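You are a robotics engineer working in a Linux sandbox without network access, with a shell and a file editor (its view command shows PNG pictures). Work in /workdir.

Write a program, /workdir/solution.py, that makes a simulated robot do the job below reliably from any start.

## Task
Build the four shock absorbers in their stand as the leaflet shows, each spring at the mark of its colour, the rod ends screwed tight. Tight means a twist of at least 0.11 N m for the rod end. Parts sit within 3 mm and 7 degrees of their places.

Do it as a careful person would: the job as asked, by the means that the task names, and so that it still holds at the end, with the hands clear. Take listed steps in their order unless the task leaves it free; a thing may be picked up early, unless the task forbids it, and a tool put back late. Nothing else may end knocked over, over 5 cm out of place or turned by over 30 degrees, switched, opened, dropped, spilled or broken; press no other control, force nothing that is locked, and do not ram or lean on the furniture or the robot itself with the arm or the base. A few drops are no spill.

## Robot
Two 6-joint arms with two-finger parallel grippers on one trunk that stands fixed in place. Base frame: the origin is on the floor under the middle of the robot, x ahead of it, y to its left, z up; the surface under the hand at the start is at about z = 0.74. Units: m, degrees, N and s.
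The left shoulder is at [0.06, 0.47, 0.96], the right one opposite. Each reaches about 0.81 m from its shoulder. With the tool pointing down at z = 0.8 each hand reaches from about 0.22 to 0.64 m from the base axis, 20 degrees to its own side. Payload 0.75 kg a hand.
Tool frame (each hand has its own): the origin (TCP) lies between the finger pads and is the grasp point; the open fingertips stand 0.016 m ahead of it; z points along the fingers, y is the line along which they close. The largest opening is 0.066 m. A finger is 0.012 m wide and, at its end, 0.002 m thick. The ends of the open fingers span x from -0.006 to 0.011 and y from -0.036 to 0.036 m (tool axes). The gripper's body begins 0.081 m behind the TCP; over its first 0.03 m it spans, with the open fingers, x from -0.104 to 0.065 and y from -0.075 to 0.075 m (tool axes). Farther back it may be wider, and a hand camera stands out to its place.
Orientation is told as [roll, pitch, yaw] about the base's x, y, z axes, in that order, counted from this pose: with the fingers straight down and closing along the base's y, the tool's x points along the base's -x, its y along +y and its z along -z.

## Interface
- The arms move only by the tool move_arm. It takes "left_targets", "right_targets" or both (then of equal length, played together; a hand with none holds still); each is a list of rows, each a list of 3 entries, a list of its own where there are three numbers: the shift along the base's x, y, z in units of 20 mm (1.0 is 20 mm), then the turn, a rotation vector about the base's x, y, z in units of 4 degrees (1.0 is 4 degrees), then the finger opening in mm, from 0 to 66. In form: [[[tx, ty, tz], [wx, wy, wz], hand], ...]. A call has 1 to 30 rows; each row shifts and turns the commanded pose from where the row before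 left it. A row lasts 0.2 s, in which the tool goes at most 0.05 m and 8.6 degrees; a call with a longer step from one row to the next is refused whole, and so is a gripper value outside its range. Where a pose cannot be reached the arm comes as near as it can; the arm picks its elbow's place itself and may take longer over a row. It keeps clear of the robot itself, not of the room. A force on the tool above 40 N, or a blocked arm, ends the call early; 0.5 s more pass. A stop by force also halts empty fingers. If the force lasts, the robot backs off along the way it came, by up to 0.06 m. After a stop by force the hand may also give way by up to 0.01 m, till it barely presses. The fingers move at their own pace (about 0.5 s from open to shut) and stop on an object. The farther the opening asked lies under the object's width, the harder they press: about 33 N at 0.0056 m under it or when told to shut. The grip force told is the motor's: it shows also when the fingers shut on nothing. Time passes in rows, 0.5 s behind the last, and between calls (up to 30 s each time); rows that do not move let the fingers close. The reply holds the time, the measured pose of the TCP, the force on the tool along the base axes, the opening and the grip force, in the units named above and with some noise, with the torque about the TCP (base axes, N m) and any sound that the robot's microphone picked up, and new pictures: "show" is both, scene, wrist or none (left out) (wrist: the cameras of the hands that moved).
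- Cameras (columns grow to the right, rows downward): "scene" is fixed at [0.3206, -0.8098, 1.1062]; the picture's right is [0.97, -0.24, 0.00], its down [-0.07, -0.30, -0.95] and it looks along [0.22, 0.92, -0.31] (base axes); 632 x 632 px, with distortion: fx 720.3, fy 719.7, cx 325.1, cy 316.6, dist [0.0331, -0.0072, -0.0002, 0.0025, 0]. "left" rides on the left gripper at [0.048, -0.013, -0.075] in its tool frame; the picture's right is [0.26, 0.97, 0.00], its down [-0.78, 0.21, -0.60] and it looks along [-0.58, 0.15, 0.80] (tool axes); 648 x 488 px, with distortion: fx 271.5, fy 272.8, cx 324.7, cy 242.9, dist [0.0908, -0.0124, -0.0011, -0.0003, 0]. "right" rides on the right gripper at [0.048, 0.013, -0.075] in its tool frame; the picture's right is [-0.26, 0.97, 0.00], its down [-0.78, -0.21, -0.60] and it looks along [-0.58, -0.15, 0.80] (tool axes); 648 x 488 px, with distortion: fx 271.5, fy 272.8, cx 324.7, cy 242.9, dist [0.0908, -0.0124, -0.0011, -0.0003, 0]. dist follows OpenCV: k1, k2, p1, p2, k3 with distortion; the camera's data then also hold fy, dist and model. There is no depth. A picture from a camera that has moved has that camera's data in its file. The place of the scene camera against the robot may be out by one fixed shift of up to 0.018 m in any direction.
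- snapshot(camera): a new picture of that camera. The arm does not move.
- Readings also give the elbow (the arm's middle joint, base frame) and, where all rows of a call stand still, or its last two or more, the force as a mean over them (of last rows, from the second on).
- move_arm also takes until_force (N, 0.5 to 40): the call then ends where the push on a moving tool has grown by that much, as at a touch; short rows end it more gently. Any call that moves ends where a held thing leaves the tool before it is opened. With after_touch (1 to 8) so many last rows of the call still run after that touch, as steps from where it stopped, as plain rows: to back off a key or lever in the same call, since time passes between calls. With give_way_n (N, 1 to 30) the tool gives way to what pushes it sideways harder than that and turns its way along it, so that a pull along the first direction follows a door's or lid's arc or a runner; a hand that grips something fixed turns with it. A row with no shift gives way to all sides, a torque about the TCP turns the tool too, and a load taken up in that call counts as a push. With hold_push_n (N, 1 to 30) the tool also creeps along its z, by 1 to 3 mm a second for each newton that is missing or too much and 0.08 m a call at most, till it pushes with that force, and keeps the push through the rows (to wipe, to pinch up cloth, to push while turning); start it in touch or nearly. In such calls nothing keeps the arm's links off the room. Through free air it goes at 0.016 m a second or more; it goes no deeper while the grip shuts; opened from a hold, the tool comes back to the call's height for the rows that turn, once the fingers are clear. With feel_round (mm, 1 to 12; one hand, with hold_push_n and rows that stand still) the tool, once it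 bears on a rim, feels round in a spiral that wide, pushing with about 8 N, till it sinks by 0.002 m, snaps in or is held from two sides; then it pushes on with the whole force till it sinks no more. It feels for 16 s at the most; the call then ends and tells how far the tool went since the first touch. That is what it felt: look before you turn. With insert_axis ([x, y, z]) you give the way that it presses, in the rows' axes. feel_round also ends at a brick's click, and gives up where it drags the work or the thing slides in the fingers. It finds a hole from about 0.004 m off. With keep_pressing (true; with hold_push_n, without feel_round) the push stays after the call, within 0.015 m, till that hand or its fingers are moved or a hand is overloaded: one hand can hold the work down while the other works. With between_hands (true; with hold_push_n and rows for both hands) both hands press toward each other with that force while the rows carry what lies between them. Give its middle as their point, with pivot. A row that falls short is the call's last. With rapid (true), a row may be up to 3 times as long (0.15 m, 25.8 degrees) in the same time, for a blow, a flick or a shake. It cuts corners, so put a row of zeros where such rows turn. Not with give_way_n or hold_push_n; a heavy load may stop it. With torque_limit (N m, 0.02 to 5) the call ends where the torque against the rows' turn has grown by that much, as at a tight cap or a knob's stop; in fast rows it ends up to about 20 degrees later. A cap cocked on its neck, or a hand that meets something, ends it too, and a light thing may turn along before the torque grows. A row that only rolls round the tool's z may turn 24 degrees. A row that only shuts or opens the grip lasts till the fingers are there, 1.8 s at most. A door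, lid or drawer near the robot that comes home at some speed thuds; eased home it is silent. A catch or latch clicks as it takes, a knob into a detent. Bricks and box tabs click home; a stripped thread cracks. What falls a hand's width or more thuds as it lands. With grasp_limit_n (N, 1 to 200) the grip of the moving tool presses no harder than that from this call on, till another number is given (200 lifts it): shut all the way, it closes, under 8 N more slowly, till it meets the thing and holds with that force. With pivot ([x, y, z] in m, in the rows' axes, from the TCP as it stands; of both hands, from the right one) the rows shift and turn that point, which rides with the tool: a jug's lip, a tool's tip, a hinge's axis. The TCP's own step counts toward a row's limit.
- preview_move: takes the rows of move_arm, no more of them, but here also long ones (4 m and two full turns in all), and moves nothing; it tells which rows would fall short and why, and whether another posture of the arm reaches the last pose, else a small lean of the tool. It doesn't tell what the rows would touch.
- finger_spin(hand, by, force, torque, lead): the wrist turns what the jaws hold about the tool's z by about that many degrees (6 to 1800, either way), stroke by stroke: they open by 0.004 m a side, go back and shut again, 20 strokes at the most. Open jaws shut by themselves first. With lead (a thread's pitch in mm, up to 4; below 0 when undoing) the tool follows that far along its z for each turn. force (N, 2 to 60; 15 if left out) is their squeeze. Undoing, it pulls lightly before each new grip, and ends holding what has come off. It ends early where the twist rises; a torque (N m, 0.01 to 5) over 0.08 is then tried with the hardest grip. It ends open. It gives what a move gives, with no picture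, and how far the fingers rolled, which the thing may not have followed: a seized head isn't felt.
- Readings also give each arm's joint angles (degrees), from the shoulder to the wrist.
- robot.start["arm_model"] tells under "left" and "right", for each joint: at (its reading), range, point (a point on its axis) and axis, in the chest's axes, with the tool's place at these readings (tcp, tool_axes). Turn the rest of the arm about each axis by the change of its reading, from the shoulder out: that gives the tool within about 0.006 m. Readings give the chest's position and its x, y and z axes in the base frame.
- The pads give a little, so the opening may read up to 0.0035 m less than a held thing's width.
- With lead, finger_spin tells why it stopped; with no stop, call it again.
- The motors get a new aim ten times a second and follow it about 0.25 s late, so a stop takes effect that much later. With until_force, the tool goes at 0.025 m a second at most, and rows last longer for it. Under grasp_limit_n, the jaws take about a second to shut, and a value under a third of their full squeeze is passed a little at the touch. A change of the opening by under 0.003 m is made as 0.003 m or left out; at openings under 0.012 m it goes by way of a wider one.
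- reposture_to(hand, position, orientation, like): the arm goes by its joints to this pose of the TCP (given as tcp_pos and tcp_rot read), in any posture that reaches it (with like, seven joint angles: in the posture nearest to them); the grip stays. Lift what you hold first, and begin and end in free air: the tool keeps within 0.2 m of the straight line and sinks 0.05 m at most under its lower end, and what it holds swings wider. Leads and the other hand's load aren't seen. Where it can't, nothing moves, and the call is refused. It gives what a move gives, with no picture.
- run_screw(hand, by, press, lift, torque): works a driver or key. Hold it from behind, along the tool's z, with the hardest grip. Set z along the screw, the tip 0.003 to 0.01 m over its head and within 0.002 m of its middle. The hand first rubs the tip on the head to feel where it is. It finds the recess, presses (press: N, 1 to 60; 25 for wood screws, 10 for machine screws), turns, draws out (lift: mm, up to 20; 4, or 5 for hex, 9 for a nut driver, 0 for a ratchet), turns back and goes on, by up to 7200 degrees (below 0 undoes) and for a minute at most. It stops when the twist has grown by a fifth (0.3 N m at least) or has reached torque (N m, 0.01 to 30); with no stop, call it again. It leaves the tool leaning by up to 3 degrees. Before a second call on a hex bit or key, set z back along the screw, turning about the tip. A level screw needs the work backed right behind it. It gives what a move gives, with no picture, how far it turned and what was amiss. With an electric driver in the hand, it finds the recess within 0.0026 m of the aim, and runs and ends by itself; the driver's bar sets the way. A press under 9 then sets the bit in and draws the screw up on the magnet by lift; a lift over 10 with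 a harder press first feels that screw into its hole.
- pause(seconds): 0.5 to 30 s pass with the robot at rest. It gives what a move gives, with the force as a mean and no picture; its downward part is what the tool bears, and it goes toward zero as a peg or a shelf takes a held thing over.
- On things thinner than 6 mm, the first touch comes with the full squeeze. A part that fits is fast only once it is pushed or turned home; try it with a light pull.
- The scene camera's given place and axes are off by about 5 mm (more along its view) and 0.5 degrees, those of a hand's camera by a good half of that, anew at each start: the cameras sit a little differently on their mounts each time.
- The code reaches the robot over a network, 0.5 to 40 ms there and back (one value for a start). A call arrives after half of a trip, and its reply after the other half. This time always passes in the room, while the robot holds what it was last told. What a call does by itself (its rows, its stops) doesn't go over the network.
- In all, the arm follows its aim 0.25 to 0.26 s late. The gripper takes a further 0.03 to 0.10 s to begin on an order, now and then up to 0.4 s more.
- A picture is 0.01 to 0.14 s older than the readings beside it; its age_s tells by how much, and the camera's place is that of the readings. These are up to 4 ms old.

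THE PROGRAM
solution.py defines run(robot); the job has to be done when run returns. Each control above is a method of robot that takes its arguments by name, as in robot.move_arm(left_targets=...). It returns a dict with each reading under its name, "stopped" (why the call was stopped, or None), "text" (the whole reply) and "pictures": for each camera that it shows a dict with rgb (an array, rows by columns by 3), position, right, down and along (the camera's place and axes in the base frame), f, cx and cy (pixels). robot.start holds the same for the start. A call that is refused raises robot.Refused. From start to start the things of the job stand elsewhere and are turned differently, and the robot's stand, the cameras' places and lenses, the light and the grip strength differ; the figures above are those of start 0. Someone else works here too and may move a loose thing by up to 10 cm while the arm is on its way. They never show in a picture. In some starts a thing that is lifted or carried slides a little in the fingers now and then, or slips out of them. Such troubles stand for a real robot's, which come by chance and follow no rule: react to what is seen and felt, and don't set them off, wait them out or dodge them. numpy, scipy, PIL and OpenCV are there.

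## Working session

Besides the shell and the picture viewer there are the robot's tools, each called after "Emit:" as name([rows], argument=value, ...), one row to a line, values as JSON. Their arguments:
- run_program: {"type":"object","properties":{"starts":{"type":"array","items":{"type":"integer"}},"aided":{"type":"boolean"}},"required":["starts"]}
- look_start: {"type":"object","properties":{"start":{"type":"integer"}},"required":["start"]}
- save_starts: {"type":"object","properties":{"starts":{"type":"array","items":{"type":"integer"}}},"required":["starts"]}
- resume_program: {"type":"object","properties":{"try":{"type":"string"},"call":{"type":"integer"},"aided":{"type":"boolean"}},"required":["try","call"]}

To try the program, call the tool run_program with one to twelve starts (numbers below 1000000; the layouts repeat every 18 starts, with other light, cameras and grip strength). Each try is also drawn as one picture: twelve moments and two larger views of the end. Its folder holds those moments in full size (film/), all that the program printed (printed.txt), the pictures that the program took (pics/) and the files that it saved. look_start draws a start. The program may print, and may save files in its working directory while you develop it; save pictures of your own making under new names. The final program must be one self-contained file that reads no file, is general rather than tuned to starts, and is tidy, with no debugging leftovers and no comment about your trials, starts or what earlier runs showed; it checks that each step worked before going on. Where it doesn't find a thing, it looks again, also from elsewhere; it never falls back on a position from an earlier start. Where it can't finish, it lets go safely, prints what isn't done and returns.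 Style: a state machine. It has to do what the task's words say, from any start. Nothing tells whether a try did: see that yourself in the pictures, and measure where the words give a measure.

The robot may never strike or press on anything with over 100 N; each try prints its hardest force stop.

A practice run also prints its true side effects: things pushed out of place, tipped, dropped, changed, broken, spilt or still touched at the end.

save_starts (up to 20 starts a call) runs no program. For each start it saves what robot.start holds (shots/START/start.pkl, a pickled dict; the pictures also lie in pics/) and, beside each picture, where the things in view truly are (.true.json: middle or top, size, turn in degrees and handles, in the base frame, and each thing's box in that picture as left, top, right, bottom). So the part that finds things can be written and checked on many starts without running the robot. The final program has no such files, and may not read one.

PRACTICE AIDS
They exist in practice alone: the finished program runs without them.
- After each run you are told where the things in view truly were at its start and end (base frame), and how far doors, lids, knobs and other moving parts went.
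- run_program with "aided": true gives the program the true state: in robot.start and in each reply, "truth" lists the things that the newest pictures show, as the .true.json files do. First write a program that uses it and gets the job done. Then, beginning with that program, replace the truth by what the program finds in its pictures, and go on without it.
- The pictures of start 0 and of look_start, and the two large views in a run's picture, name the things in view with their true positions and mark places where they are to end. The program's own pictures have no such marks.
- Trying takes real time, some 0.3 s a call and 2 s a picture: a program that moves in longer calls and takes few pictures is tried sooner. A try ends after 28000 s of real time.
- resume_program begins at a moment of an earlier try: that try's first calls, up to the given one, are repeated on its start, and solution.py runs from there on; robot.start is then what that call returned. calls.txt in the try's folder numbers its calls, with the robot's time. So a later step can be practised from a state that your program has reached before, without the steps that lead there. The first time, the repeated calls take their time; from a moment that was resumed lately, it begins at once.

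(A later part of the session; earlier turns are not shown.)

```bash
cd /workdir; cat src/20*.py src/40*.py src/45*.py
```

```text
# ---------------------------------------------------------------- pictures

def sample(image, pixels):
    """Interpolated values of an image at an array of (column, row) places."""
    flat = pixels.reshape(-1, 2).astype(np.float32)
    padded = np.resize(flat, (len(flat) // 1024 + 1, 1024, 2))
    values = cv2.remap(image, padded, None, cv2.INTER_LINEAR, borderMode=cv2.BORDER_REPLICATE)
    return values.reshape((-1,) + image.shape[2:])[:len(flat)].reshape(pixels.shape[:-1] + image.shape[2:])


class View:
    """A picture, the pose of its camera, and the bodies known to be in the way."""

    def __init__(self, picture, pose, screens=()):
        self.rgb = np.asarray(picture["rgb"])[..., :3].astype(np.float32)
        self.focal = np.array([picture["f"], picture.get("fy", picture["f"])])
        self.centre = np.array([picture["cx"], picture["cy"]])
        self.lens = np.array(picture.get("dist", [0, 0, 0, 0, 0]), float)
        self.pose = pose
        self.screens = list(screens)

    @property
    def eye(self):
        return self.pose[:3, 3]

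    def move_to(self, pose):
        """Correct the camera's pose; the screens ride along."""
        change = pose @ inverse(self.pose)
        self.screens = [screen.at(change) for screen in self.screens]
        self.pose = pose

    def project(self, points):
        local = (points - self.eye) @ self.pose[:3, :3]
        depth = np.maximum(local[..., 2], 1e-3)
        x, y = np.clip(local[..., 0] / depth, -2, 2), np.clip(local[..., 1] / depth, -2, 2)
        k1, k2, p1, p2, k3 = self.lens
        r2 = np.minimum(x * x + y * y, 3.0)
        scale = 1 + r2 * (k1 + r2 * (k2 + r2 * k3))
        u = x * scale + 2 * p1 * x * y + p2 * (r2 + 2 * x * x)
        v = y * scale + 2 * p2 * x * y + p1 * (r2 + 2 * y * y)
        return np.stack([u, v], -1) * self.focal + self.centre

    def rays(self, pixels):
        matrix = np.array([[self.focal[0], 0, self.centre[0]], [0, self.focal[1], self.centre[1]], [0, 0, 1]])
        flat = cv2.undistortPointsIter(np.array(pixels, float).reshape(-1, 1, 2), matrix, self.lens, None, None,
                                       (cv2.TERM_CRITERIA_COUNT, 20, 0)).reshape(-1, 2)
        return np.c_[flat, np.ones(len(flat))] @ self.pose[:3, :3].T

    def on_level(self, pixels, z):
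        rays = self.rays(pixels)
        return self.eye + rays * (z - self.eye[2]) / np.minimum(rays[:, 2:], -1e-3)

    def shows(self, points, others=(), margin=1.0):
        """Which points lie in the picture with nothing known in front of them."""
        pixels = self.project(points)
        seen = ((pixels > 3) & (pixels < np.array(self.rgb.shape[1::-1]) - 4)).all(-1)
        for solid, room in [(solid, 0.7) for solid in self.screens] + [(solid, margin) for solid in others]:
            seen[seen] = ~solid.hides(self.eye, points[seen], room)
        return seen


class Outline:
    """Points on a body's edges, with the edge's direction, its outer side, and the change of colour across it.

    The colour is a weighting of red, green and blue that rises outward; all zeros stands for any change.
    """

    def __init__(self, points, along, outward, colour):
        self.points, self.along, self.outward, self.colour = (
            np.array(np.broadcast_to(np.asarray(a, float), np.shape(points))) for a in (points, along, outward, colour))

    def __getitem__(self, keep):
        return Outline(self.points[keep], self.along[keep], self.outward[keep], self.colour[keep])

    def __len__(self):
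        return len(self.points)

    def at(self, pose):
        turn = pose[:3, :3].T
        return Outline(carry(pose, self.points), self.along @ turn, self.outward @ turn, self.colour)

    @staticmethod
    def join(pieces):
        return Outline(*(np.vstack([getattr(piece, field) for piece in pieces])
                         for field in ("points", "along", "outward", "colour")))

    @staticmethod
    def line(start, end, count, outward, colour):
        start, end = np.array(start, float), np.array(end, float)
        return Outline(np.linspace(start, end, count + 2)[1:-1], unit(end - start), outward, colour)

    @staticmethod
    def rectangle(xs, ys, z, counts, colour):
        return Outline.join(
            [Outline.line((x, ys[0], z), (x, ys[1], z), counts[0], (side, 0, 0), colour) for x, side in zip(xs, (-1, 1))]
            + [Outline.line((xs[0], y, z), (xs[1], y, z), counts[1], (0, side, 0), colour) for y, side in zip(ys, (-1, 1))])

    def traced(self, view):
        """Pixels, and unit vectors along and across the edge in the picture."""
        pixels = view.project(self.points)
        along = unit(view.project(self.points + 0.1 * self.along) - pixels)
        across = along[:, ::-1] * [1, -1]
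        side = ((view.project(self.points + 0.1 * self.outward) - pixels) * across).sum(1)
        return pixels, along, across * np.where(side < 0, -1, 1)[:, None]


ANY = np.zeros(3)
LIGHTER = np.full(3, 0.5)
DARKER = -LIGHTER
EDGE_STEP = 0.5


def edge_profiles(view, outline, radius):
    """Strength of the expected edge at offsets across each outline point."""
    pixels, along, across = outline.traced(view)
    offsets = np.arange(-radius - 1.5, radius + 1.51, EDGE_STEP)
    places = pixels[:, None] + across[:, None] * offsets[:, None]
    profile = sum(sample(view.rgb, places + k * along[:, None]) for k in (-1, 0, 1)) / 3
    change = profile[:, 2:] - profile[:, :-2]
    signed = (change * outline.colour[:, None]).sum(2)
    strength = np.where(outline.colour.any(1)[:, None], signed, length(change))
    return pixels, across, offsets[1:-1], strength


def find_edges(view, outline, radius, weakest=4.0):
    """The edge nearest each outline point: where it is, the way across it, and whether there is one."""
    pixels, across, offsets, strength = edge_profiles(view, outline, radius)
    before, here, after = strength[:, :-2], strength[:, 1:-1], strength[:, 2:]
    peaks = np.where((here >= before) & (here >= after) & (here > weakest), np.sqrt(abs(here)), 0)
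    rows = np.arange(len(pixels))
    best = np.argmax(peaks * np.exp(-0.5 * (offsets[1:-1] / radius) ** 2), 1)
    a, b, c = before[rows, best], here[rows, best], after[rows, best]
    offset = offsets[1:-1][best] + EDGE_STEP * np.clip((a - c) / (2 * (a - 2 * b + c) - 1e-9), -1, 1)
    return pixels + across * offset[:, None], across, peaks[rows, best] > 0


def edge_slopes(view, points, across, pivot):
    """Pixels across the edge for each mm and degree by which the body is nudged."""
    pixels = view.project(points)
    slope = np.stack([((view.project(points + 0.01 * e) - pixels) * across).sum(1) / 0.01 for e in np.eye(3)], 1)
    return np.hstack([slope, np.radians(np.cross(points - pivot, slope))])


class Fit:
    """A pose, its covariance as a nudge, and how many outline points were looked for and found."""

    def __init__(self, pose, spread, sought=0, found=0):
        self.pose, self.sought, self.found = pose, sought, found
        self.spread = np.diag(np.square(spread)) if np.ndim(spread) == 1 else spread

    @property
    def share(self):
        return self.found / max(self.sought, 1)

    def merit(self):
        return self.found * self.share


EDGE_NOISE = 0.7
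TURN_DAMPING = np.diag([0, 0, 0, 0.06, 0.06, 0.06, 0])


def fit_outline(view, outline_at, guess, radii, weakest=4.0, swell=0.01):
    """Pull a pose onto the picture's edges, in ever narrower searches; outline_at gives the visible outline.

    Blur may move all edges outward or inward alike, by about swell pixels.
    """
    prior = np.diag(np.full(7, swell ** -2.0))
    prior[:6, :6] = np.linalg.inv(guess.spread)
    pose, growth, weight, miss, outline = guess.pose, 0.0, prior, np.zeros(0), ()
    for radius in radii:
        outline = outline_at(pose)
        if len(outline) < 6:
            return Fit(guess.pose, guess.spread)
        targets, across, present = find_edges(view, outline, radius, weakest)
        own = carry(inverse(pose), outline.points[present])
        targets, across = targets[present], across[present]
        for scale in (radius / 2, radius / 3, radius / 4, radius / 4):
            points = carry(pose, own)
            miss = ((targets - view.project(points)) * across).sum(1) - growth
            slopes = np.c_[edge_slopes(view, points, across, pose[:3, 3]), np.ones(len(points))]
            trust = 1 / (1 + (miss / scale) ** 2) / max(EDGE_NOISE, scale) ** 2
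            weight = prior + slopes.T @ (slopes * trust[:, None])
            pull = slopes.T @ (miss * trust) + prior @ np.r_[gap(pose, guess.pose), -growth]
            step = np.linalg.solve(weight + TURN_DAMPING, pull)
            pose, growth = nudged(pose, step[:6]), growth + step[6]
    close = max(0.8, 0.45 * view.focal[0] / length(pose[:3, 3] - view.eye))
    return Fit(pose, np.linalg.inv(weight)[:6, :6], len(outline), int((abs(miss) < close).sum()))


# ---------------------------------------------------------------- the stand

BOARD_HEIGHT = 749.0
PLATE_TOP, BLOCK_TOP = 8.2, 20.8
SLOTS = (-72.0, -24.0, 24.0, 72.0)
LABEL_X, LABEL_Y = (-38.75, -21.6), (6.0, 90.0)
STAND_BLOCK = box((-17.45, 17.45), (-97.5, 97.5), (0, BLOCK_TOP))
STAND_PLATE = box((-41.1, 40.8), (-103.9, 103.9), (0, PLATE_TOP))
STAND_OUTLINE = Outline.join(
    [Outline.rectangle(LABEL_X, LABEL_Y, PLATE_TOP, (28, 8), (0, 0.5, 0.5)),
     Outline.rectangle(LABEL_X, (-LABEL_Y[1], -LABEL_Y[0]), PLATE_TOP, (28, 8), (0, 0, 1)),
     Outline.rectangle((-41.1, 40.8), (-103.9, 103.9), PLATE_TOP, (40, 16), (0, 0, -1)),
     Outline.rectangle((-17.45, 17.45), (-97.5, 97.5), BLOCK_TOP, (40, 8), DARKER)]
    + [Outline.rectangle((-4.1, 4.1), (y - 6.55, y + 6.55), BLOCK_TOP, (5, 3), LIGHTER) for y in SLOTS])


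def search_labels(view, reach, turns):
    """Match the red and the yellow mark against the picture laid flat; gives a score and the stand's pose."""
    cell = 2.0
    smooth = cv2.GaussianBlur(view.rgb, (0, 0), 1) + 8
    red = np.clip(np.log(smooth[..., 0] / smooth[..., 1]) - 0.3, 0, 0.8)
    yellow = np.clip(np.log(smooth[..., 1] / smooth[..., 2]) - 0.6, 0, 0.8) * (red < 0.2)
    ticks = np.arange(-reach - 120, reach + 121, cell)
    grid = np.stack(np.meshgrid(ticks, ticks, [PLATE_TOP], indexing="ij"), -1)[:, :, 0]
    pixels = view.project(grid)
    inside = ((pixels > 0) & (pixels < view.rgb.shape[1::-1])).all(-1)
    flats = [sample(layer, pixels) * inside for layer in (red, yellow)]
    ticks = np.arange(-120, 121, cell)
    patch = np.stack(np.meshgrid(ticks, ticks, [0], indexing="ij"), -1)[:, :, 0]
    best = (-np.inf, None)
    for turn, size in itertools.product(turns, (0.88, 1.0, 1.13)):
        own = carry(rz(-turn), patch) / size
        scores = []
        for flat, side in zip(flats, (1, -1)):
            outside = np.maximum(abs(own[..., 0] - np.mean(LABEL_X)) - np.ptp(LABEL_X) / 2,
                                 abs(side * own[..., 1] - np.mean(LABEL_Y)) - np.ptp(LABEL_Y) / 2)
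            inner, rim = outside < 0, (outside > 1) & (outside < 8)
            kernel = (inner / inner.sum() - rim / rim.sum()).astype(np.float32)
            scores.append(cv2.matchTemplate(flat.astype(np.float32), kernel, cv2.TM_CCORR))
        score = np.minimum(*scores) + 0.5 * sum(scores)
        i, j = np.unravel_index(np.argmax(score), score.shape)
        if score[i, j] > best[0]:
            place = np.array([i * cell - reach, j * cell - reach, 0])
            best = (score[i, j], shift(*(view.eye + (place - view.eye) / size)) @ rz(turn))
    return best


def fit_stand(view, guess, radii, others=()):
    def visible(pose):
        outline = STAND_OUTLINE.at(pose)
        outline = outline[~STAND_BLOCK.at(pose).hides(view.eye, outline.points, -0.2)]
        return outline[view.shows(outline.points, others, 2.0)]

    return fit_outline(view, visible, guess, radii)


def sight_stand(arm, view, guess, radii, least, others=()):
    """Take the camera's pose from the stand's edges, if at least so many points show, and teach it to the arm."""
    fit = fit_stand(view, guess, radii, others)
    change = gap(guess.pose, fit.pose)
    if fit.found < least or fit.share < 0.4 or change @ np.linalg.solve(guess.spread, change) > 16:
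        return False
    tool = inverse(fit.pose) @ view.pose @ inverse(arm.mount)
    lever = np.eye(6)
    lever[:3, 3:] = np.radians(np.cross(np.eye(3), tool[:3, 3])).T
    arm.model.learn(arm.joints, tool, 4 * lever @ fit.spread @ lever.T)
    view.move_to(arm.tool @ arm.mount)
    return True

# ---------------------------------------------------------------- shapes of parts

EDGE_COLOURS = {"dark": LIGHTER, "blue": (0.8, 0, -0.5), "red": (-0.6, 1, 0), "yellow": (-0.35, -0.35, 1.1)}


def fill(canvas, corners, tone):
    cv2.fillConvexPoly(canvas, cv2.convexHull(np.int32(corners * 16)), tone, cv2.LINE_8, 4)


def circle_outline(radius, z, count, colour):
    points = ring_points(radius, z, count)
    radial = ring_points(1, 0, count)
    return Outline(points, np.cross(UP, radial), radial, colour)


class Round:
    """A round piece along the z axis of its own pose: painted or bare steel, bored, or with a brass ring."""

    def __init__(self, radius, low, high, pose=np.eye(4), bore=0.0, ring=0.0, painted=True, open_face=None):
        self.radius, self.ends, self.pose, self.bore, self.ring = radius, (low, high), pose, bore, ring
        self.painted, self.open_face, self.backward = painted, open_face, inverse(pose)
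        self.middle = carry(pose, (0, 0, (low + high) / 2))
        self.rims = carry(pose, np.vstack([ring_points(r, z, 20) for r in (radius, bore or ring) for z in self.ends]))

    def draw(self, canvas, cells, eye):
        rims = cells(self.rims).astype(np.float32).reshape(4, -1, 2)
        layer = np.zeros(canvas.shape, np.uint8)
        fill(layer, rims[:2].reshape(-1, 2), 1)
        if self.bore:
            area, hole = cv2.intersectConvexConvex(cv2.convexHull(rims[2]), cv2.convexHull(rims[3]))
            if area > 4:
                fill(layer, hole[:, 0] * 0.9 + hole[:, 0].mean(0) * 0.1, 0)
        canvas[layer > 0] = self.painted
        if self.ring:
            fill(canvas, rims[2 + int(carry(self.backward, eye)[2] > 0)], 0)

    def blocks(self, eye, points):
        """Which lines of sight meet the piece, before the points or behind them."""
        origin = carry(self.backward, eye)
        ways = carry(self.backward, points) - origin
        span = np.sort((np.array(self.ends)[:, None] - origin[2]) / (ways[:, 2] + 1e-9), 0)
        nearest = np.clip(-(ways[:, :2] @ origin[:2]) / (ways[:, :2] ** 2).sum(1), *span)
        radii = length(origin[:2] + np.vstack([span, nearest])[..., None] * ways[:, :2])
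        return (radii[2] < self.radius) & (radii.max(0) >= self.bore)

    def edges(self, eye, colour):
        """Edges that may lie on the silhouette, and edges on the face that is toward the eye."""
        eye = carry(self.backward, eye)
        colour = colour if self.painted else ANY
        count = int(self.radius * 4) + 8
        rims = [circle_outline(self.radius, z, count, colour) for z in self.ends]
        outer = rims + [circle_outline(self.bore, z, int(self.bore * 3) + 4, colour) for z in self.ends if self.bore > 3]
        if length(eye[:2]) > self.radius + 1:
            spread = np.degrees(np.arccos(self.radius / length(eye[:2])))
            for side in (-spread, spread):
                foot = carry(rz(side), unit(eye * [1, 1, 0])) * self.radius
                outer.append(Outline.line(foot + UP * self.ends[0], foot + UP * self.ends[1],
                                          int((self.ends[1] - self.ends[0]) / 1.6), unit(foot), colour))
        inner, near = [], int(eye[2] > np.mean(self.ends))
        if abs(unit(eye - UP * self.ends[near])[2]) > 0.3:
            if self.ring:
                inner.append(circle_outline(self.ring, self.ends[near], 16, (-1, -0.5, 0)))
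            if self.open_face == near:
                crease = circle_outline(self.radius, self.ends[near], count, (0, 0, -1))
                inner += [crease[(unit(eye - crease.points) * crease.outward).sum(1) > 0.2],
                          circle_outline(self.bore, self.ends[near], 16, (0, 0, 1))]
        return Outline.join(outer).at(self.pose), [outline.at(self.pose) for outline in inner]


class Body:
    """A shape made of round pieces."""
    faintest = 0.8

    def __init__(self, *pieces):
        self.pieces = pieces
        painted = np.vstack([piece.rims for piece in pieces if piece.painted])
        self.middle = (painted.min(0) + painted.max(0)) / 2
        self.reach = length(painted - self.middle).max()

    def draw(self, canvas, cells, eye):
        for piece in sorted(self.pieces, key=lambda piece: -length(piece.middle - eye)):
            piece.draw(canvas, cells, eye)

    @staticmethod
    def soften(image):
        return cv2.GaussianBlur(image, (0, 0), 0.8)

    def outline(self, eye, colour):
        outer, inner = zip(*(piece.edges(eye, colour) for piece in self.pieces))
        outer = Outline.join(outer)
        across = unit(np.cross(outer.along, outer.points - eye))
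        free = [~np.any([piece.blocks(eye, outer.points + side * across) for piece in self.pieces], 0)
                for side in (0.15, -0.15)]
        outer.outward = across * np.where(free[0], 1, -1)[:, None]
        return Outline.join([outer[free[0] != free[1]]] + sum(inner, []))


class Coil:
    """A helix whose end turns are wound close."""
    faintest = 0.4

    def __init__(self, radius, height, wire, turns, closed):
        angle = np.linspace(0, turns, 60 * turns + 1)
        z = wire / 2 + np.interp(angle, [0, closed, turns - closed, turns],
                                 [0, closed * wire, height - wire - closed * wire, height - wire])
        self.line = np.c_[radius * np.cos(2 * np.pi * angle), radius * np.sin(2 * np.pi * angle), z]
        self.wire, self.middle = wire, np.array([0, 0, height / 2])
        self.reach = length(self.line - self.middle).max()

    def draw(self, canvas, cells, eye):
        cv2.polylines(canvas, [np.int32(cells(self.line[::3]) * 16)], False, 1.0, 1, cv2.LINE_8, 4)

    @staticmethod
    def soften(image):
        return np.minimum(2.5 * cv2.GaussianBlur(image, (0, 0), 2.0), 1)

    def outline(self, eye, colour):
        """The edges of the wire that have no other turn right beside them."""
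        points, along = self.line[::2], unit(np.gradient(self.line, axis=0))[::2]
        across = unit(np.cross(along, points - eye))
        both = Outline.join([Outline(points + side * across * self.wire / 2, along, side * across, colour)
                             for side in (1, -1)])
        wire = self.line - eye
        ways = unit(both.points + 0.7 * both.outward - eye)
        return both[((wire ** 2).sum(1) - (ways @ wire.T) ** 2).min(1) > (self.wire / 2 + 0.45) ** 2]
```

```bash
cd /workdir; cat src/50*.py src/60*.py
```

```text
# ---------------------------------------------------------------- the bench

BOARD_X, BOARD_Y = (-186.0, 140.0), (-300.0, 300.0)
TABLE_X, TABLE_Y, TABLE_TOP = (-230.0, 230.0), (-600.0, 600.0), -9.0
PEGS = [(65.6, -135.0 - 48 * i) for i in range(4)]
PINS = [(-94.4, -135.0 - 48 * i) for i in range(4)]
RACK_X, RACK_Y, RACK_HEIGHT = (-21.0, 7.5), [135.0 + 48 * i for i in range(4)], 17.0
RACK = box((RACK_X[0] - 3, RACK_X[1] + 3), (RACK_Y[0] - 17, RACK_Y[-1] + 17), (0, 10))
LEAFLET = Solid([(x, y, z) for x, z in ((186, TABLE_TOP), (400, TABLE_TOP), (290, 280)) for y in (-225, 225)])
TOY = box((160, 400), (255, 480), (TABLE_TOP, 120))


def ground_at(points, margin=0.0):
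    """Height of the board or the table under the points."""
    x, y = points[..., 0], points[..., 1]
    on_board = (x > BOARD_X[0] - margin) & (x < BOARD_X[1] + margin) & (abs(y) < BOARD_Y[1] + margin)
    return np.where(on_board, 0.0, TABLE_TOP)


def ball_chain(start, end, radius):
    """A rod as a row of balls (x, y, z, radius), which is how obstacles are kept."""
    count = int(length(np.subtract(end, start)) / max(radius, 4)) + 2
    return np.c_[np.linspace(start, end, count), np.full(count, radius)]


def upright_chain(low, high, radius):
    return ball_chain((0, 0, low), (0, 0, high), radius)


def balls_at(pose, balls):
    return np.c_[carry(pose, balls[:, :3]), balls[:, 3]]


FIXED_BALLS = np.vstack(
    [ball_chain((x, -90, 12), (x, 90, 12), 9.5) for x in (-9, 9)]
    + [ball_chain((x, -98, 1), (x, 98, 1), 7.5) for x in (-35, 35)]
    + [[(x, y, 5.5, 9)] for x, y in PEGS] + [[(x, y, 3, 2)] for x, y in PINS]
    + [ball_chain((x, RACK_Y[0] - 13, 3), (x, RACK_Y[-1] + 13, 3), 5) for x in RACK_X]
    + [[(x, y + side, 12, 2.5)] for x in RACK_X for y in RACK_Y for side in (-11, 11)])


# ---------------------------------------------------------------- kinds of parts

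PAD = np.array([(-0.7, 0, FINGER_TIP), (9.5, 0, FINGER_TIP), (15.4, 0, -15), (-11.8, 0, -15)])
TIP_ROOM = 1.0
LEANS = np.array([-54, -47, -40, -33, -26, -18, -10, 0, 10, 18, 26, 33, 40, 47, 54])


def pads_around(tilt, camera_above, dip):
    """Pose of a tilted tool whose pads are centred on the origin and reach that far below it."""
    turned = hanging(0, tilt, 180 * camera_above)
    corners = carry(turned, PAD)
    sides = np.roll(corners, 1, 0) - corners
    level = corners[:, 2].min() + dip
    share = (level - corners[:, 2]) / (sides[:, 2] + 1e-9)
    crossings = (corners[:, 0] + share * sides[:, 0])[(share >= 0) & (share <= 1)]
    return shift(-crossings.mean(), 0, -level) @ turned


class Rest:
    """A way in which a part lies on a flat top; the headings are those that look different.

    The part is taken at the contact height of its axis, which is lift above the top, with pads that
    reach dip below that and may be banked about the axis. A part that looks alike from all sides may be
    taken from any of them.
    """

    def __init__(self, tilt, lift, contact, dip, headings=(0,), roll=0, banks=(0,)):
        self.lift, self.contact, self.dip, self.headings = lift, contact, dip, headings
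        self.standing, self.round = tilt % 180 == 0, len(headings) == 1
        self.pose = shift(0, 0, lift) @ ry(tilt) @ rz(roll) @ shift(0, 0, -contact)
        leans = LEANS[LEANS >= 0] if self.round else LEANS
        self.pads = np.array([rx(bank) @ pads_around(lean, above, dip)
                              for bank in banks for lean in leans for above in (0, 1)])
        self.holds = inverse(self.pose) @ raised(self.pads, lift)


class Kind:
    """A kind of part. Its frame has the origin under its foot and z up, as it stands in the finished job.

    Heights in the stand: seat is where the foot ends, entry where it first meets something narrow.
    """

    def __init__(self, name, paints, shape, height, width, seat, entry, squeeze, balls, rests, reversible=False):
        self.name, self.paints, self.shape, self.height, self.width = name, paints, shape, height, width
        self.seat, self.entry, self.squeeze = seat, entry, squeeze
        self.balls, self.rests, self.reversible = balls, rests, reversible


def eye_at(height):
    return Round(6, -3.5, 3.5, shift(0, 0, height) @ ry(90), ring=3.5)


DAMPER = Kind(
    "damper", ("blue",),
    Body(eye_at(6), Round(4.5, 9, 12.5), Round(12, 12.5, 22.5), Round(8.65, 22.5, 58, painted=False),
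         Round(6.2, 58, 62, painted=False), Round(1.8, 62, 105, painted=False)),
    height=105, width=17.3, seat=9.5, entry=21.0, squeeze=25,
    balls=np.vstack([[(0, 0, 6, 6)], np.c_[ring_points(7, 17.5, 8), np.full(8, 5.6)],
                     upright_chain(27, 54, 9), upright_chain(63, 103, 2)]),
    rests=[Rest(94.8, 10.3, 43, 6, range(0, 360, 15), banks=(0, 8, -8, 16, -16))])
COLLAR = Kind(
    "collar", ("dark",), Body(Round(12, 0, 9, bore=9.5)),
    height=9, width=24.0, seat=32.0, entry=70.0, squeeze=14, balls=np.c_[ring_points(8, 4.5, 8), np.full(8, 5.0)],
    rests=[Rest(0, 5, 5, 4.0), Rest(90, 12, 4.5, 4, range(0, 180, 15))], reversible=True)
SPRING = Kind(
    "spring", ("red", "yellow"), Coil(10.35, 58, 1.3, 10, 0.93),
    height=58, width=23.0, seat=41.0, entry=70.0, squeeze=12, balls=upright_chain(9, 49, 12.5),
    rests=[Rest(0, 47, 47, 7), Rest(90, 11.5, 42, 6, range(0, 180, 12))], reversible=True)
CUP = Kind(
    "cup", ("blue",), Body(Round(9, 0, 7, bore=2.25, open_face=0), Round(12, 7, 14, bore=2.25, open_face=1)),
    height=14, width=24.0, seat=93.0, entry=115.0, squeeze=16, balls=np.c_[ring_points(6, 8, 8), np.full(8, 6.6)],
    rests=[Rest(0, 10.5, 10.5, 5.5), Rest(62, 12.2, 10.5, 4.5, range(0, 360, 20)), Rest(180, 4.5, 9.5, 3.6)])
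ROD_END = Kind(
    "rod end", ("dark",), Body(Round(5, 0, 12.5), eye_at(18)),
    height=24, width=12.0, seat=111.5, entry=115.0, squeeze=20, balls=upright_chain(4, 18, 6),
    rests=[Rest(0, 18, 18, 4.5, range(0, 180, 30), roll=90), Rest(97, 5.5, 7.5, 4.4, range(0, 360, 15)),
           Rest(86.8, 5.4, 7.5, 4.4, range(0, 360, 15), roll=90)])
KINDS = (DAMPER, COLLAR, SPRING, CUP, ROD_END)
SHOCK_TOP = DAMPER.seat + DAMPER.height


def paint_for(kind, slot):
    return kind.paints[0 if slot > 0 else -1]


class Part:
    """A part and its pose; rest tells how it lies on the bench, and is None in the hand or the stand."""

    def __init__(self, kind, paint, pose, rest=None):
        self.kind, self.paint, self.pose, self.rest = kind, paint, pose, rest
        self.sureness = 1.0

    def at(self, pose):
        return Part(self.kind, self.paint, pose, self.rest)

    @property
    def middle(self):
        return carry(self.pose, self.kind.shape.middle)

    @property
    def tilt(self):
        return angle_between(self.pose[:3, 2], UP)

    @property
    def racked(self):
        """Whether this is a damper in the rack, which holds it level and square with its eye flat."""
        body = carry(self.pose, 45 * UP) * [1, 1, 0]
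        return self.kind is DAMPER and RACK.distance(body) < 1 and self.pose[0, 2] > 0.98

    @property
    def balls(self):
        return balls_at(self.pose, self.kind.balls)

    @property
    def solid(self):
        return drum(self.kind.width / 2, 0, self.kind.height, 8).at(self.pose)

    @property
    def sides(self):
        """The part, and the same part seen end for end where either end may become its foot."""
        either = self.kind.reversible and not self.rest.standing
        return [self] + [self.at(self.pose @ shift(0, 0, self.kind.height) @ rx(180))] * either

    def grasps(self, turns):
        """Tool poses, by turn and lean, that take the resting part with the pads upright and off the ground."""
        rest = self.rest
        contact = carry(self.pose, UP * rest.contact)
        ground = ground_at(contact + ring_points(self.kind.width / 2, 0, 8)).max()
        contact[2] = max(contact[2], ground + rest.dip + TIP_ROOM)
        along = (self.pose @ inverse(rest.pose))[:2, 0] if rest.standing else self.pose[:2, 2]
        heading = np.degrees(np.arctan2(along[1], along[0]))
        return (shift(*contact) @ rz(heading + (turns if rest.round else turns[:1])))[:, None] @ rest.pads


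# ---------------------------------------------------------------- planning

PARKED = np.array([-10.0, 0, 95, 0, 80, 0])
BODY_MARGIN = 5.0
AMPLE = 20.0
OVER_PARTS = 72.0
TURNS = np.arange(0, 360, 7.5)
NO_BALLS = np.zeros((0, 4))


def clearance(tools, opening, balls, load=NO_BALLS, tip_allowance=0.0):
    """Room to spare for the hand, and for balls that ride with it, at each of the tool poses."""
    shape = tools.shape[:-2]
    tools = tools.reshape(-1, 4, 4)
    bodies = [(solid, 0.0) for solid in finger_solids(opening)] + [(solid, BODY_MARGIN) for solid in HAND_BODY]
    room = np.full(len(tools), AMPLE)
    backward = inverse(tools)
    for solid, margin in bodies:
        corners = carry(tools, solid.corners)
        above = corners[..., 2] - ground_at(corners, 3)
        above = np.where((solid.corners[:, 2] > 0) & (above > 0), above + tip_allowance, above)
        before = np.minimum(LEAFLET.distance(corners), TOY.distance(corners))
        room = np.minimum(room, np.minimum(above, before).min(-1) - margin)
        low, high = corners.min(1) - AMPLE - margin, corners.max(1) + AMPLE + margin
        which, ball = np.nonzero((balls[:, 2] + balls[:, 3] > low[:, 2:]) & (room > 0)[:, None])
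        near = np.maximum(low[which] - balls[ball, :3], balls[ball, :3] - high[which]).max(1) < balls[ball, 3]
        which, ball = which[near], ball[near]
        local = carry(backward[which], balls[ball, None, :3])[:, 0]
        np.minimum.at(room, which, solid.distance(local) - balls[ball, 3] - margin)
    for point, radius in zip(load[:, :3], load[:, 3]):
        places = carry(tools, point[None])
        room = np.minimum.reduce([room, (length(places - balls[:, :3]) - balls[:, 3]).min(1) - radius,
                                  (places[..., 2] - ground_at(places))[:, 0] - radius])
    return room.reshape(shape)


def joint_comfort(joints):
    """Zero for a posture well inside the arm's range, rising toward its ends, infinite outside."""
    inside = np.minimum(joints - JOINT_LOW, JOINT_HIGH - joints)
    cost = (np.clip(1 - inside / [20, 8, 22, 20, 12, 15], 0, 1) ** 2 * [1, 2, 4, 1, 3, 1]).sum(-1)
    return np.where((inside > [0, 0.5, 3, 3, 2, 3]).all(-1), cost, np.inf)


def rate_poses(arm, tools, rises, opening, balls):
    """Cost of tool poses that are approached from straight above; infinite where that can't be done."""
    stack = np.array([raised(tools, rise) for rise in rises])
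    joints = arm.model.joints(stack)
    cost = joint_comfort(joints).max(0)
    cost[(abs(np.diff(joints, axis=0)) > 45).any((0, -1)) | (tools[..., 2, 2] > -0.15)] = np.inf
    room = np.full(cost.shape, AMPLE)
    for poses, postures in zip(stack, joints):
        usable = np.isfinite(cost) & (room > 0.5)
        room[usable] = np.minimum.reduce([room[usable], clearance(poses[usable], opening, balls, tip_allowance=AMPLE),
                                          arm.trunk_room(postures[usable]) + 2])
    return cost + np.where(room > 0.5, 6 * np.exp(-np.maximum(room, 0) / 4), np.inf)


def climb(arm, joints, balls, load):
    """Joint path straight up from a posture, till the hand and its load would pass over the parts round about."""
    tool = arm.model.tool(joints)
    lowest = balls_at(tool, np.vstack([load, [(4, 0, FINGER_TIP, 5)]])) @ [0, 0, 1, -1]
    near = length(balls[:, :2] - carry(tool, PAD_POINT)[:2]) < 30
    level = (balls[near] @ [0, 0, 1, 1] + 5).max(initial=OVER_PARTS)
    path = arm.model.joints(np.array([raised(tool, rise) for rise in np.arange(0, max(level - lowest.min(), 1), 4)]))
    fine = arm.can_reach(path) & (abs(np.diff(path, axis=0, prepend=path[:1])).max(1) < 15)
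    return np.vstack([joints, path[1:][np.logical_and.accumulate(fine[1:])]])


def route(arm, start, goal, balls, load):
    """Joint path between postures, arched high enough to pass over everything; None if there is none."""
    time = np.linspace(0, 1, 49)[:, None]
    arch = np.sin(np.pi / 2 * np.clip(np.minimum(time, 1 - time) / 0.35, 0, 1))
    best = (-np.inf, None)
    for lift, fold in ((0, 0), (4, 0), (9, 0), (15, 0), (14, 14), (23, 0), (25, 20), (34, 0), (40, 25)):
        share = time ** 2 * (3 - 2 * time) if lift else time
        path = start + share * (goal - start) + arch * [0, -lift, fold, 0, 0, 0]
        room = np.minimum(clearance(arm.model.tool(path), max(arm.opening, arm.asked), balls, load), arm.trunk_room(path) + 12)
        ramps = [min(end, 10) - 1.5 + np.cumsum(np.r_[0, length(np.diff(links(arm.sign, way)[3][:, :3, 3], axis=0))]) / 6
                 for end, way in ((room[0], path), (room[-1], path[::-1]))]
        spare = (room - np.minimum(np.minimum(ramps[0], ramps[1][::-1]), 16)).min()
        if spare >= 0:
            return path
        if room.min() > 0 and spare > best[0]:
            best = (spare, path)
    return best[1]


CELLS = box_corners(np.arange(-220, 181, 20), np.arange(-590, 591, 20), [5])
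CELLS = CELLS[np.all([solid.distance(CELLS) > 8 for solid in (STAND_PLATE, TOY, LEAFLET)], 0)]


def overlooks(arm, scenery):
    """Postures with the camera above the bench, the camera's place in each, and how well it sees each cell."""
    eyes = box_corners(np.arange(-170, 111, 70), arm.sign * np.arange(75, -500, -60), [245])
    turned = np.concatenate([hanging(arm.sign * heading, tilt, np.arange(-90, 91, 45))
                             for heading, tilt in ((40, 0), (40, 18), (0, 22), (80, 22), (40, 36))])
    tools = np.tile(turned, (len(eyes), 1, 1, 1))
    tools[..., :3, 3] = eyes[:, None] - turned[:, :3, :3] @ arm.mount[:3, 3]
    joints = arm.model.joints(tools)
    which, turn = np.nonzero(joint_comfort(joints) < 1)
    ticks = np.linspace(-1.2, 1.2, 97)
    ways = box_corners(ticks, ticks, [1])
    free = (abs(ways[:, :2]) < [1.02, 0.78]).all(1)
    for solid in finger_solids(WIDEST):
        free &= ~solid.hides(arm.mount[:3, 3], carry(arm.mount, 300 * ways), 5)
    local = carry(inverse(tools[which, turn] @ arm.mount), CELLS)
    index = np.clip((local[..., :2] / np.maximum(local[..., 2:], 1) + 1.2) * 40 + 0.5, 0, 96).astype(int)
    quality = np.array([np.clip((58 - angle_between(eye - CELLS, UP)) / 16, 0, 1)
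                        * ~np.any([solid.hides(eye, CELLS, 5) for solid in scenery], 0) for eye in eyes])
    return joints[which, turn], eyes[which], quality[which] * free.reshape(97, 97)[index[..., 0], index[..., 1]]


def plan_views(arms, wanted, least, balls, scenery, used):
    """Arms and postures that see the cells as often as wanted, and how often they do.

    A view has to add least cells; used holds the camera's places so far, which are not taken twice.
    """
    options = [overlooks(arm, scenery) for arm in arms]
    owners = [arm for arm, option in zip(arms, options) for _ in option[0]]
    postures, eyes, quality = (np.concatenate(column) for column in zip(*options))
    usable = np.array([tuple(eye) not in used for eye in eyes])
    chosen, seen = [], np.zeros(len(CELLS))
    while True:
        gain = np.minimum(quality, np.maximum(wanted - seen, 0)).sum(1) * usable
        best = np.argmax(gain * (1 - abs(postures[:, 5]) / 900))
        if gain[best] < least:
            break
        arm, usable[best] = owners[best], False
        if min(clearance(arm.model.tool(postures[best]), WIDEST, balls), arm.trunk_room(postures[best]) + 8) > 15:
            chosen.append(best)
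            seen += quality[best]
            usable &= (eyes != eyes[best]).any(1)
            used.add(tuple(eyes[best]))
    views = []
    for arm in sorted(arms, key=lambda arm: -abs(arm.joints - PARKED).max()):
        own, last = [index for index in chosen if owners[index] is arm], arm.joints
        while own:
            nearest = min(own, key=lambda index: abs(postures[index] - last).max())
            own.remove(nearest)
            last = postures[nearest]
            views.append((arm, last))
    return views, seen
```

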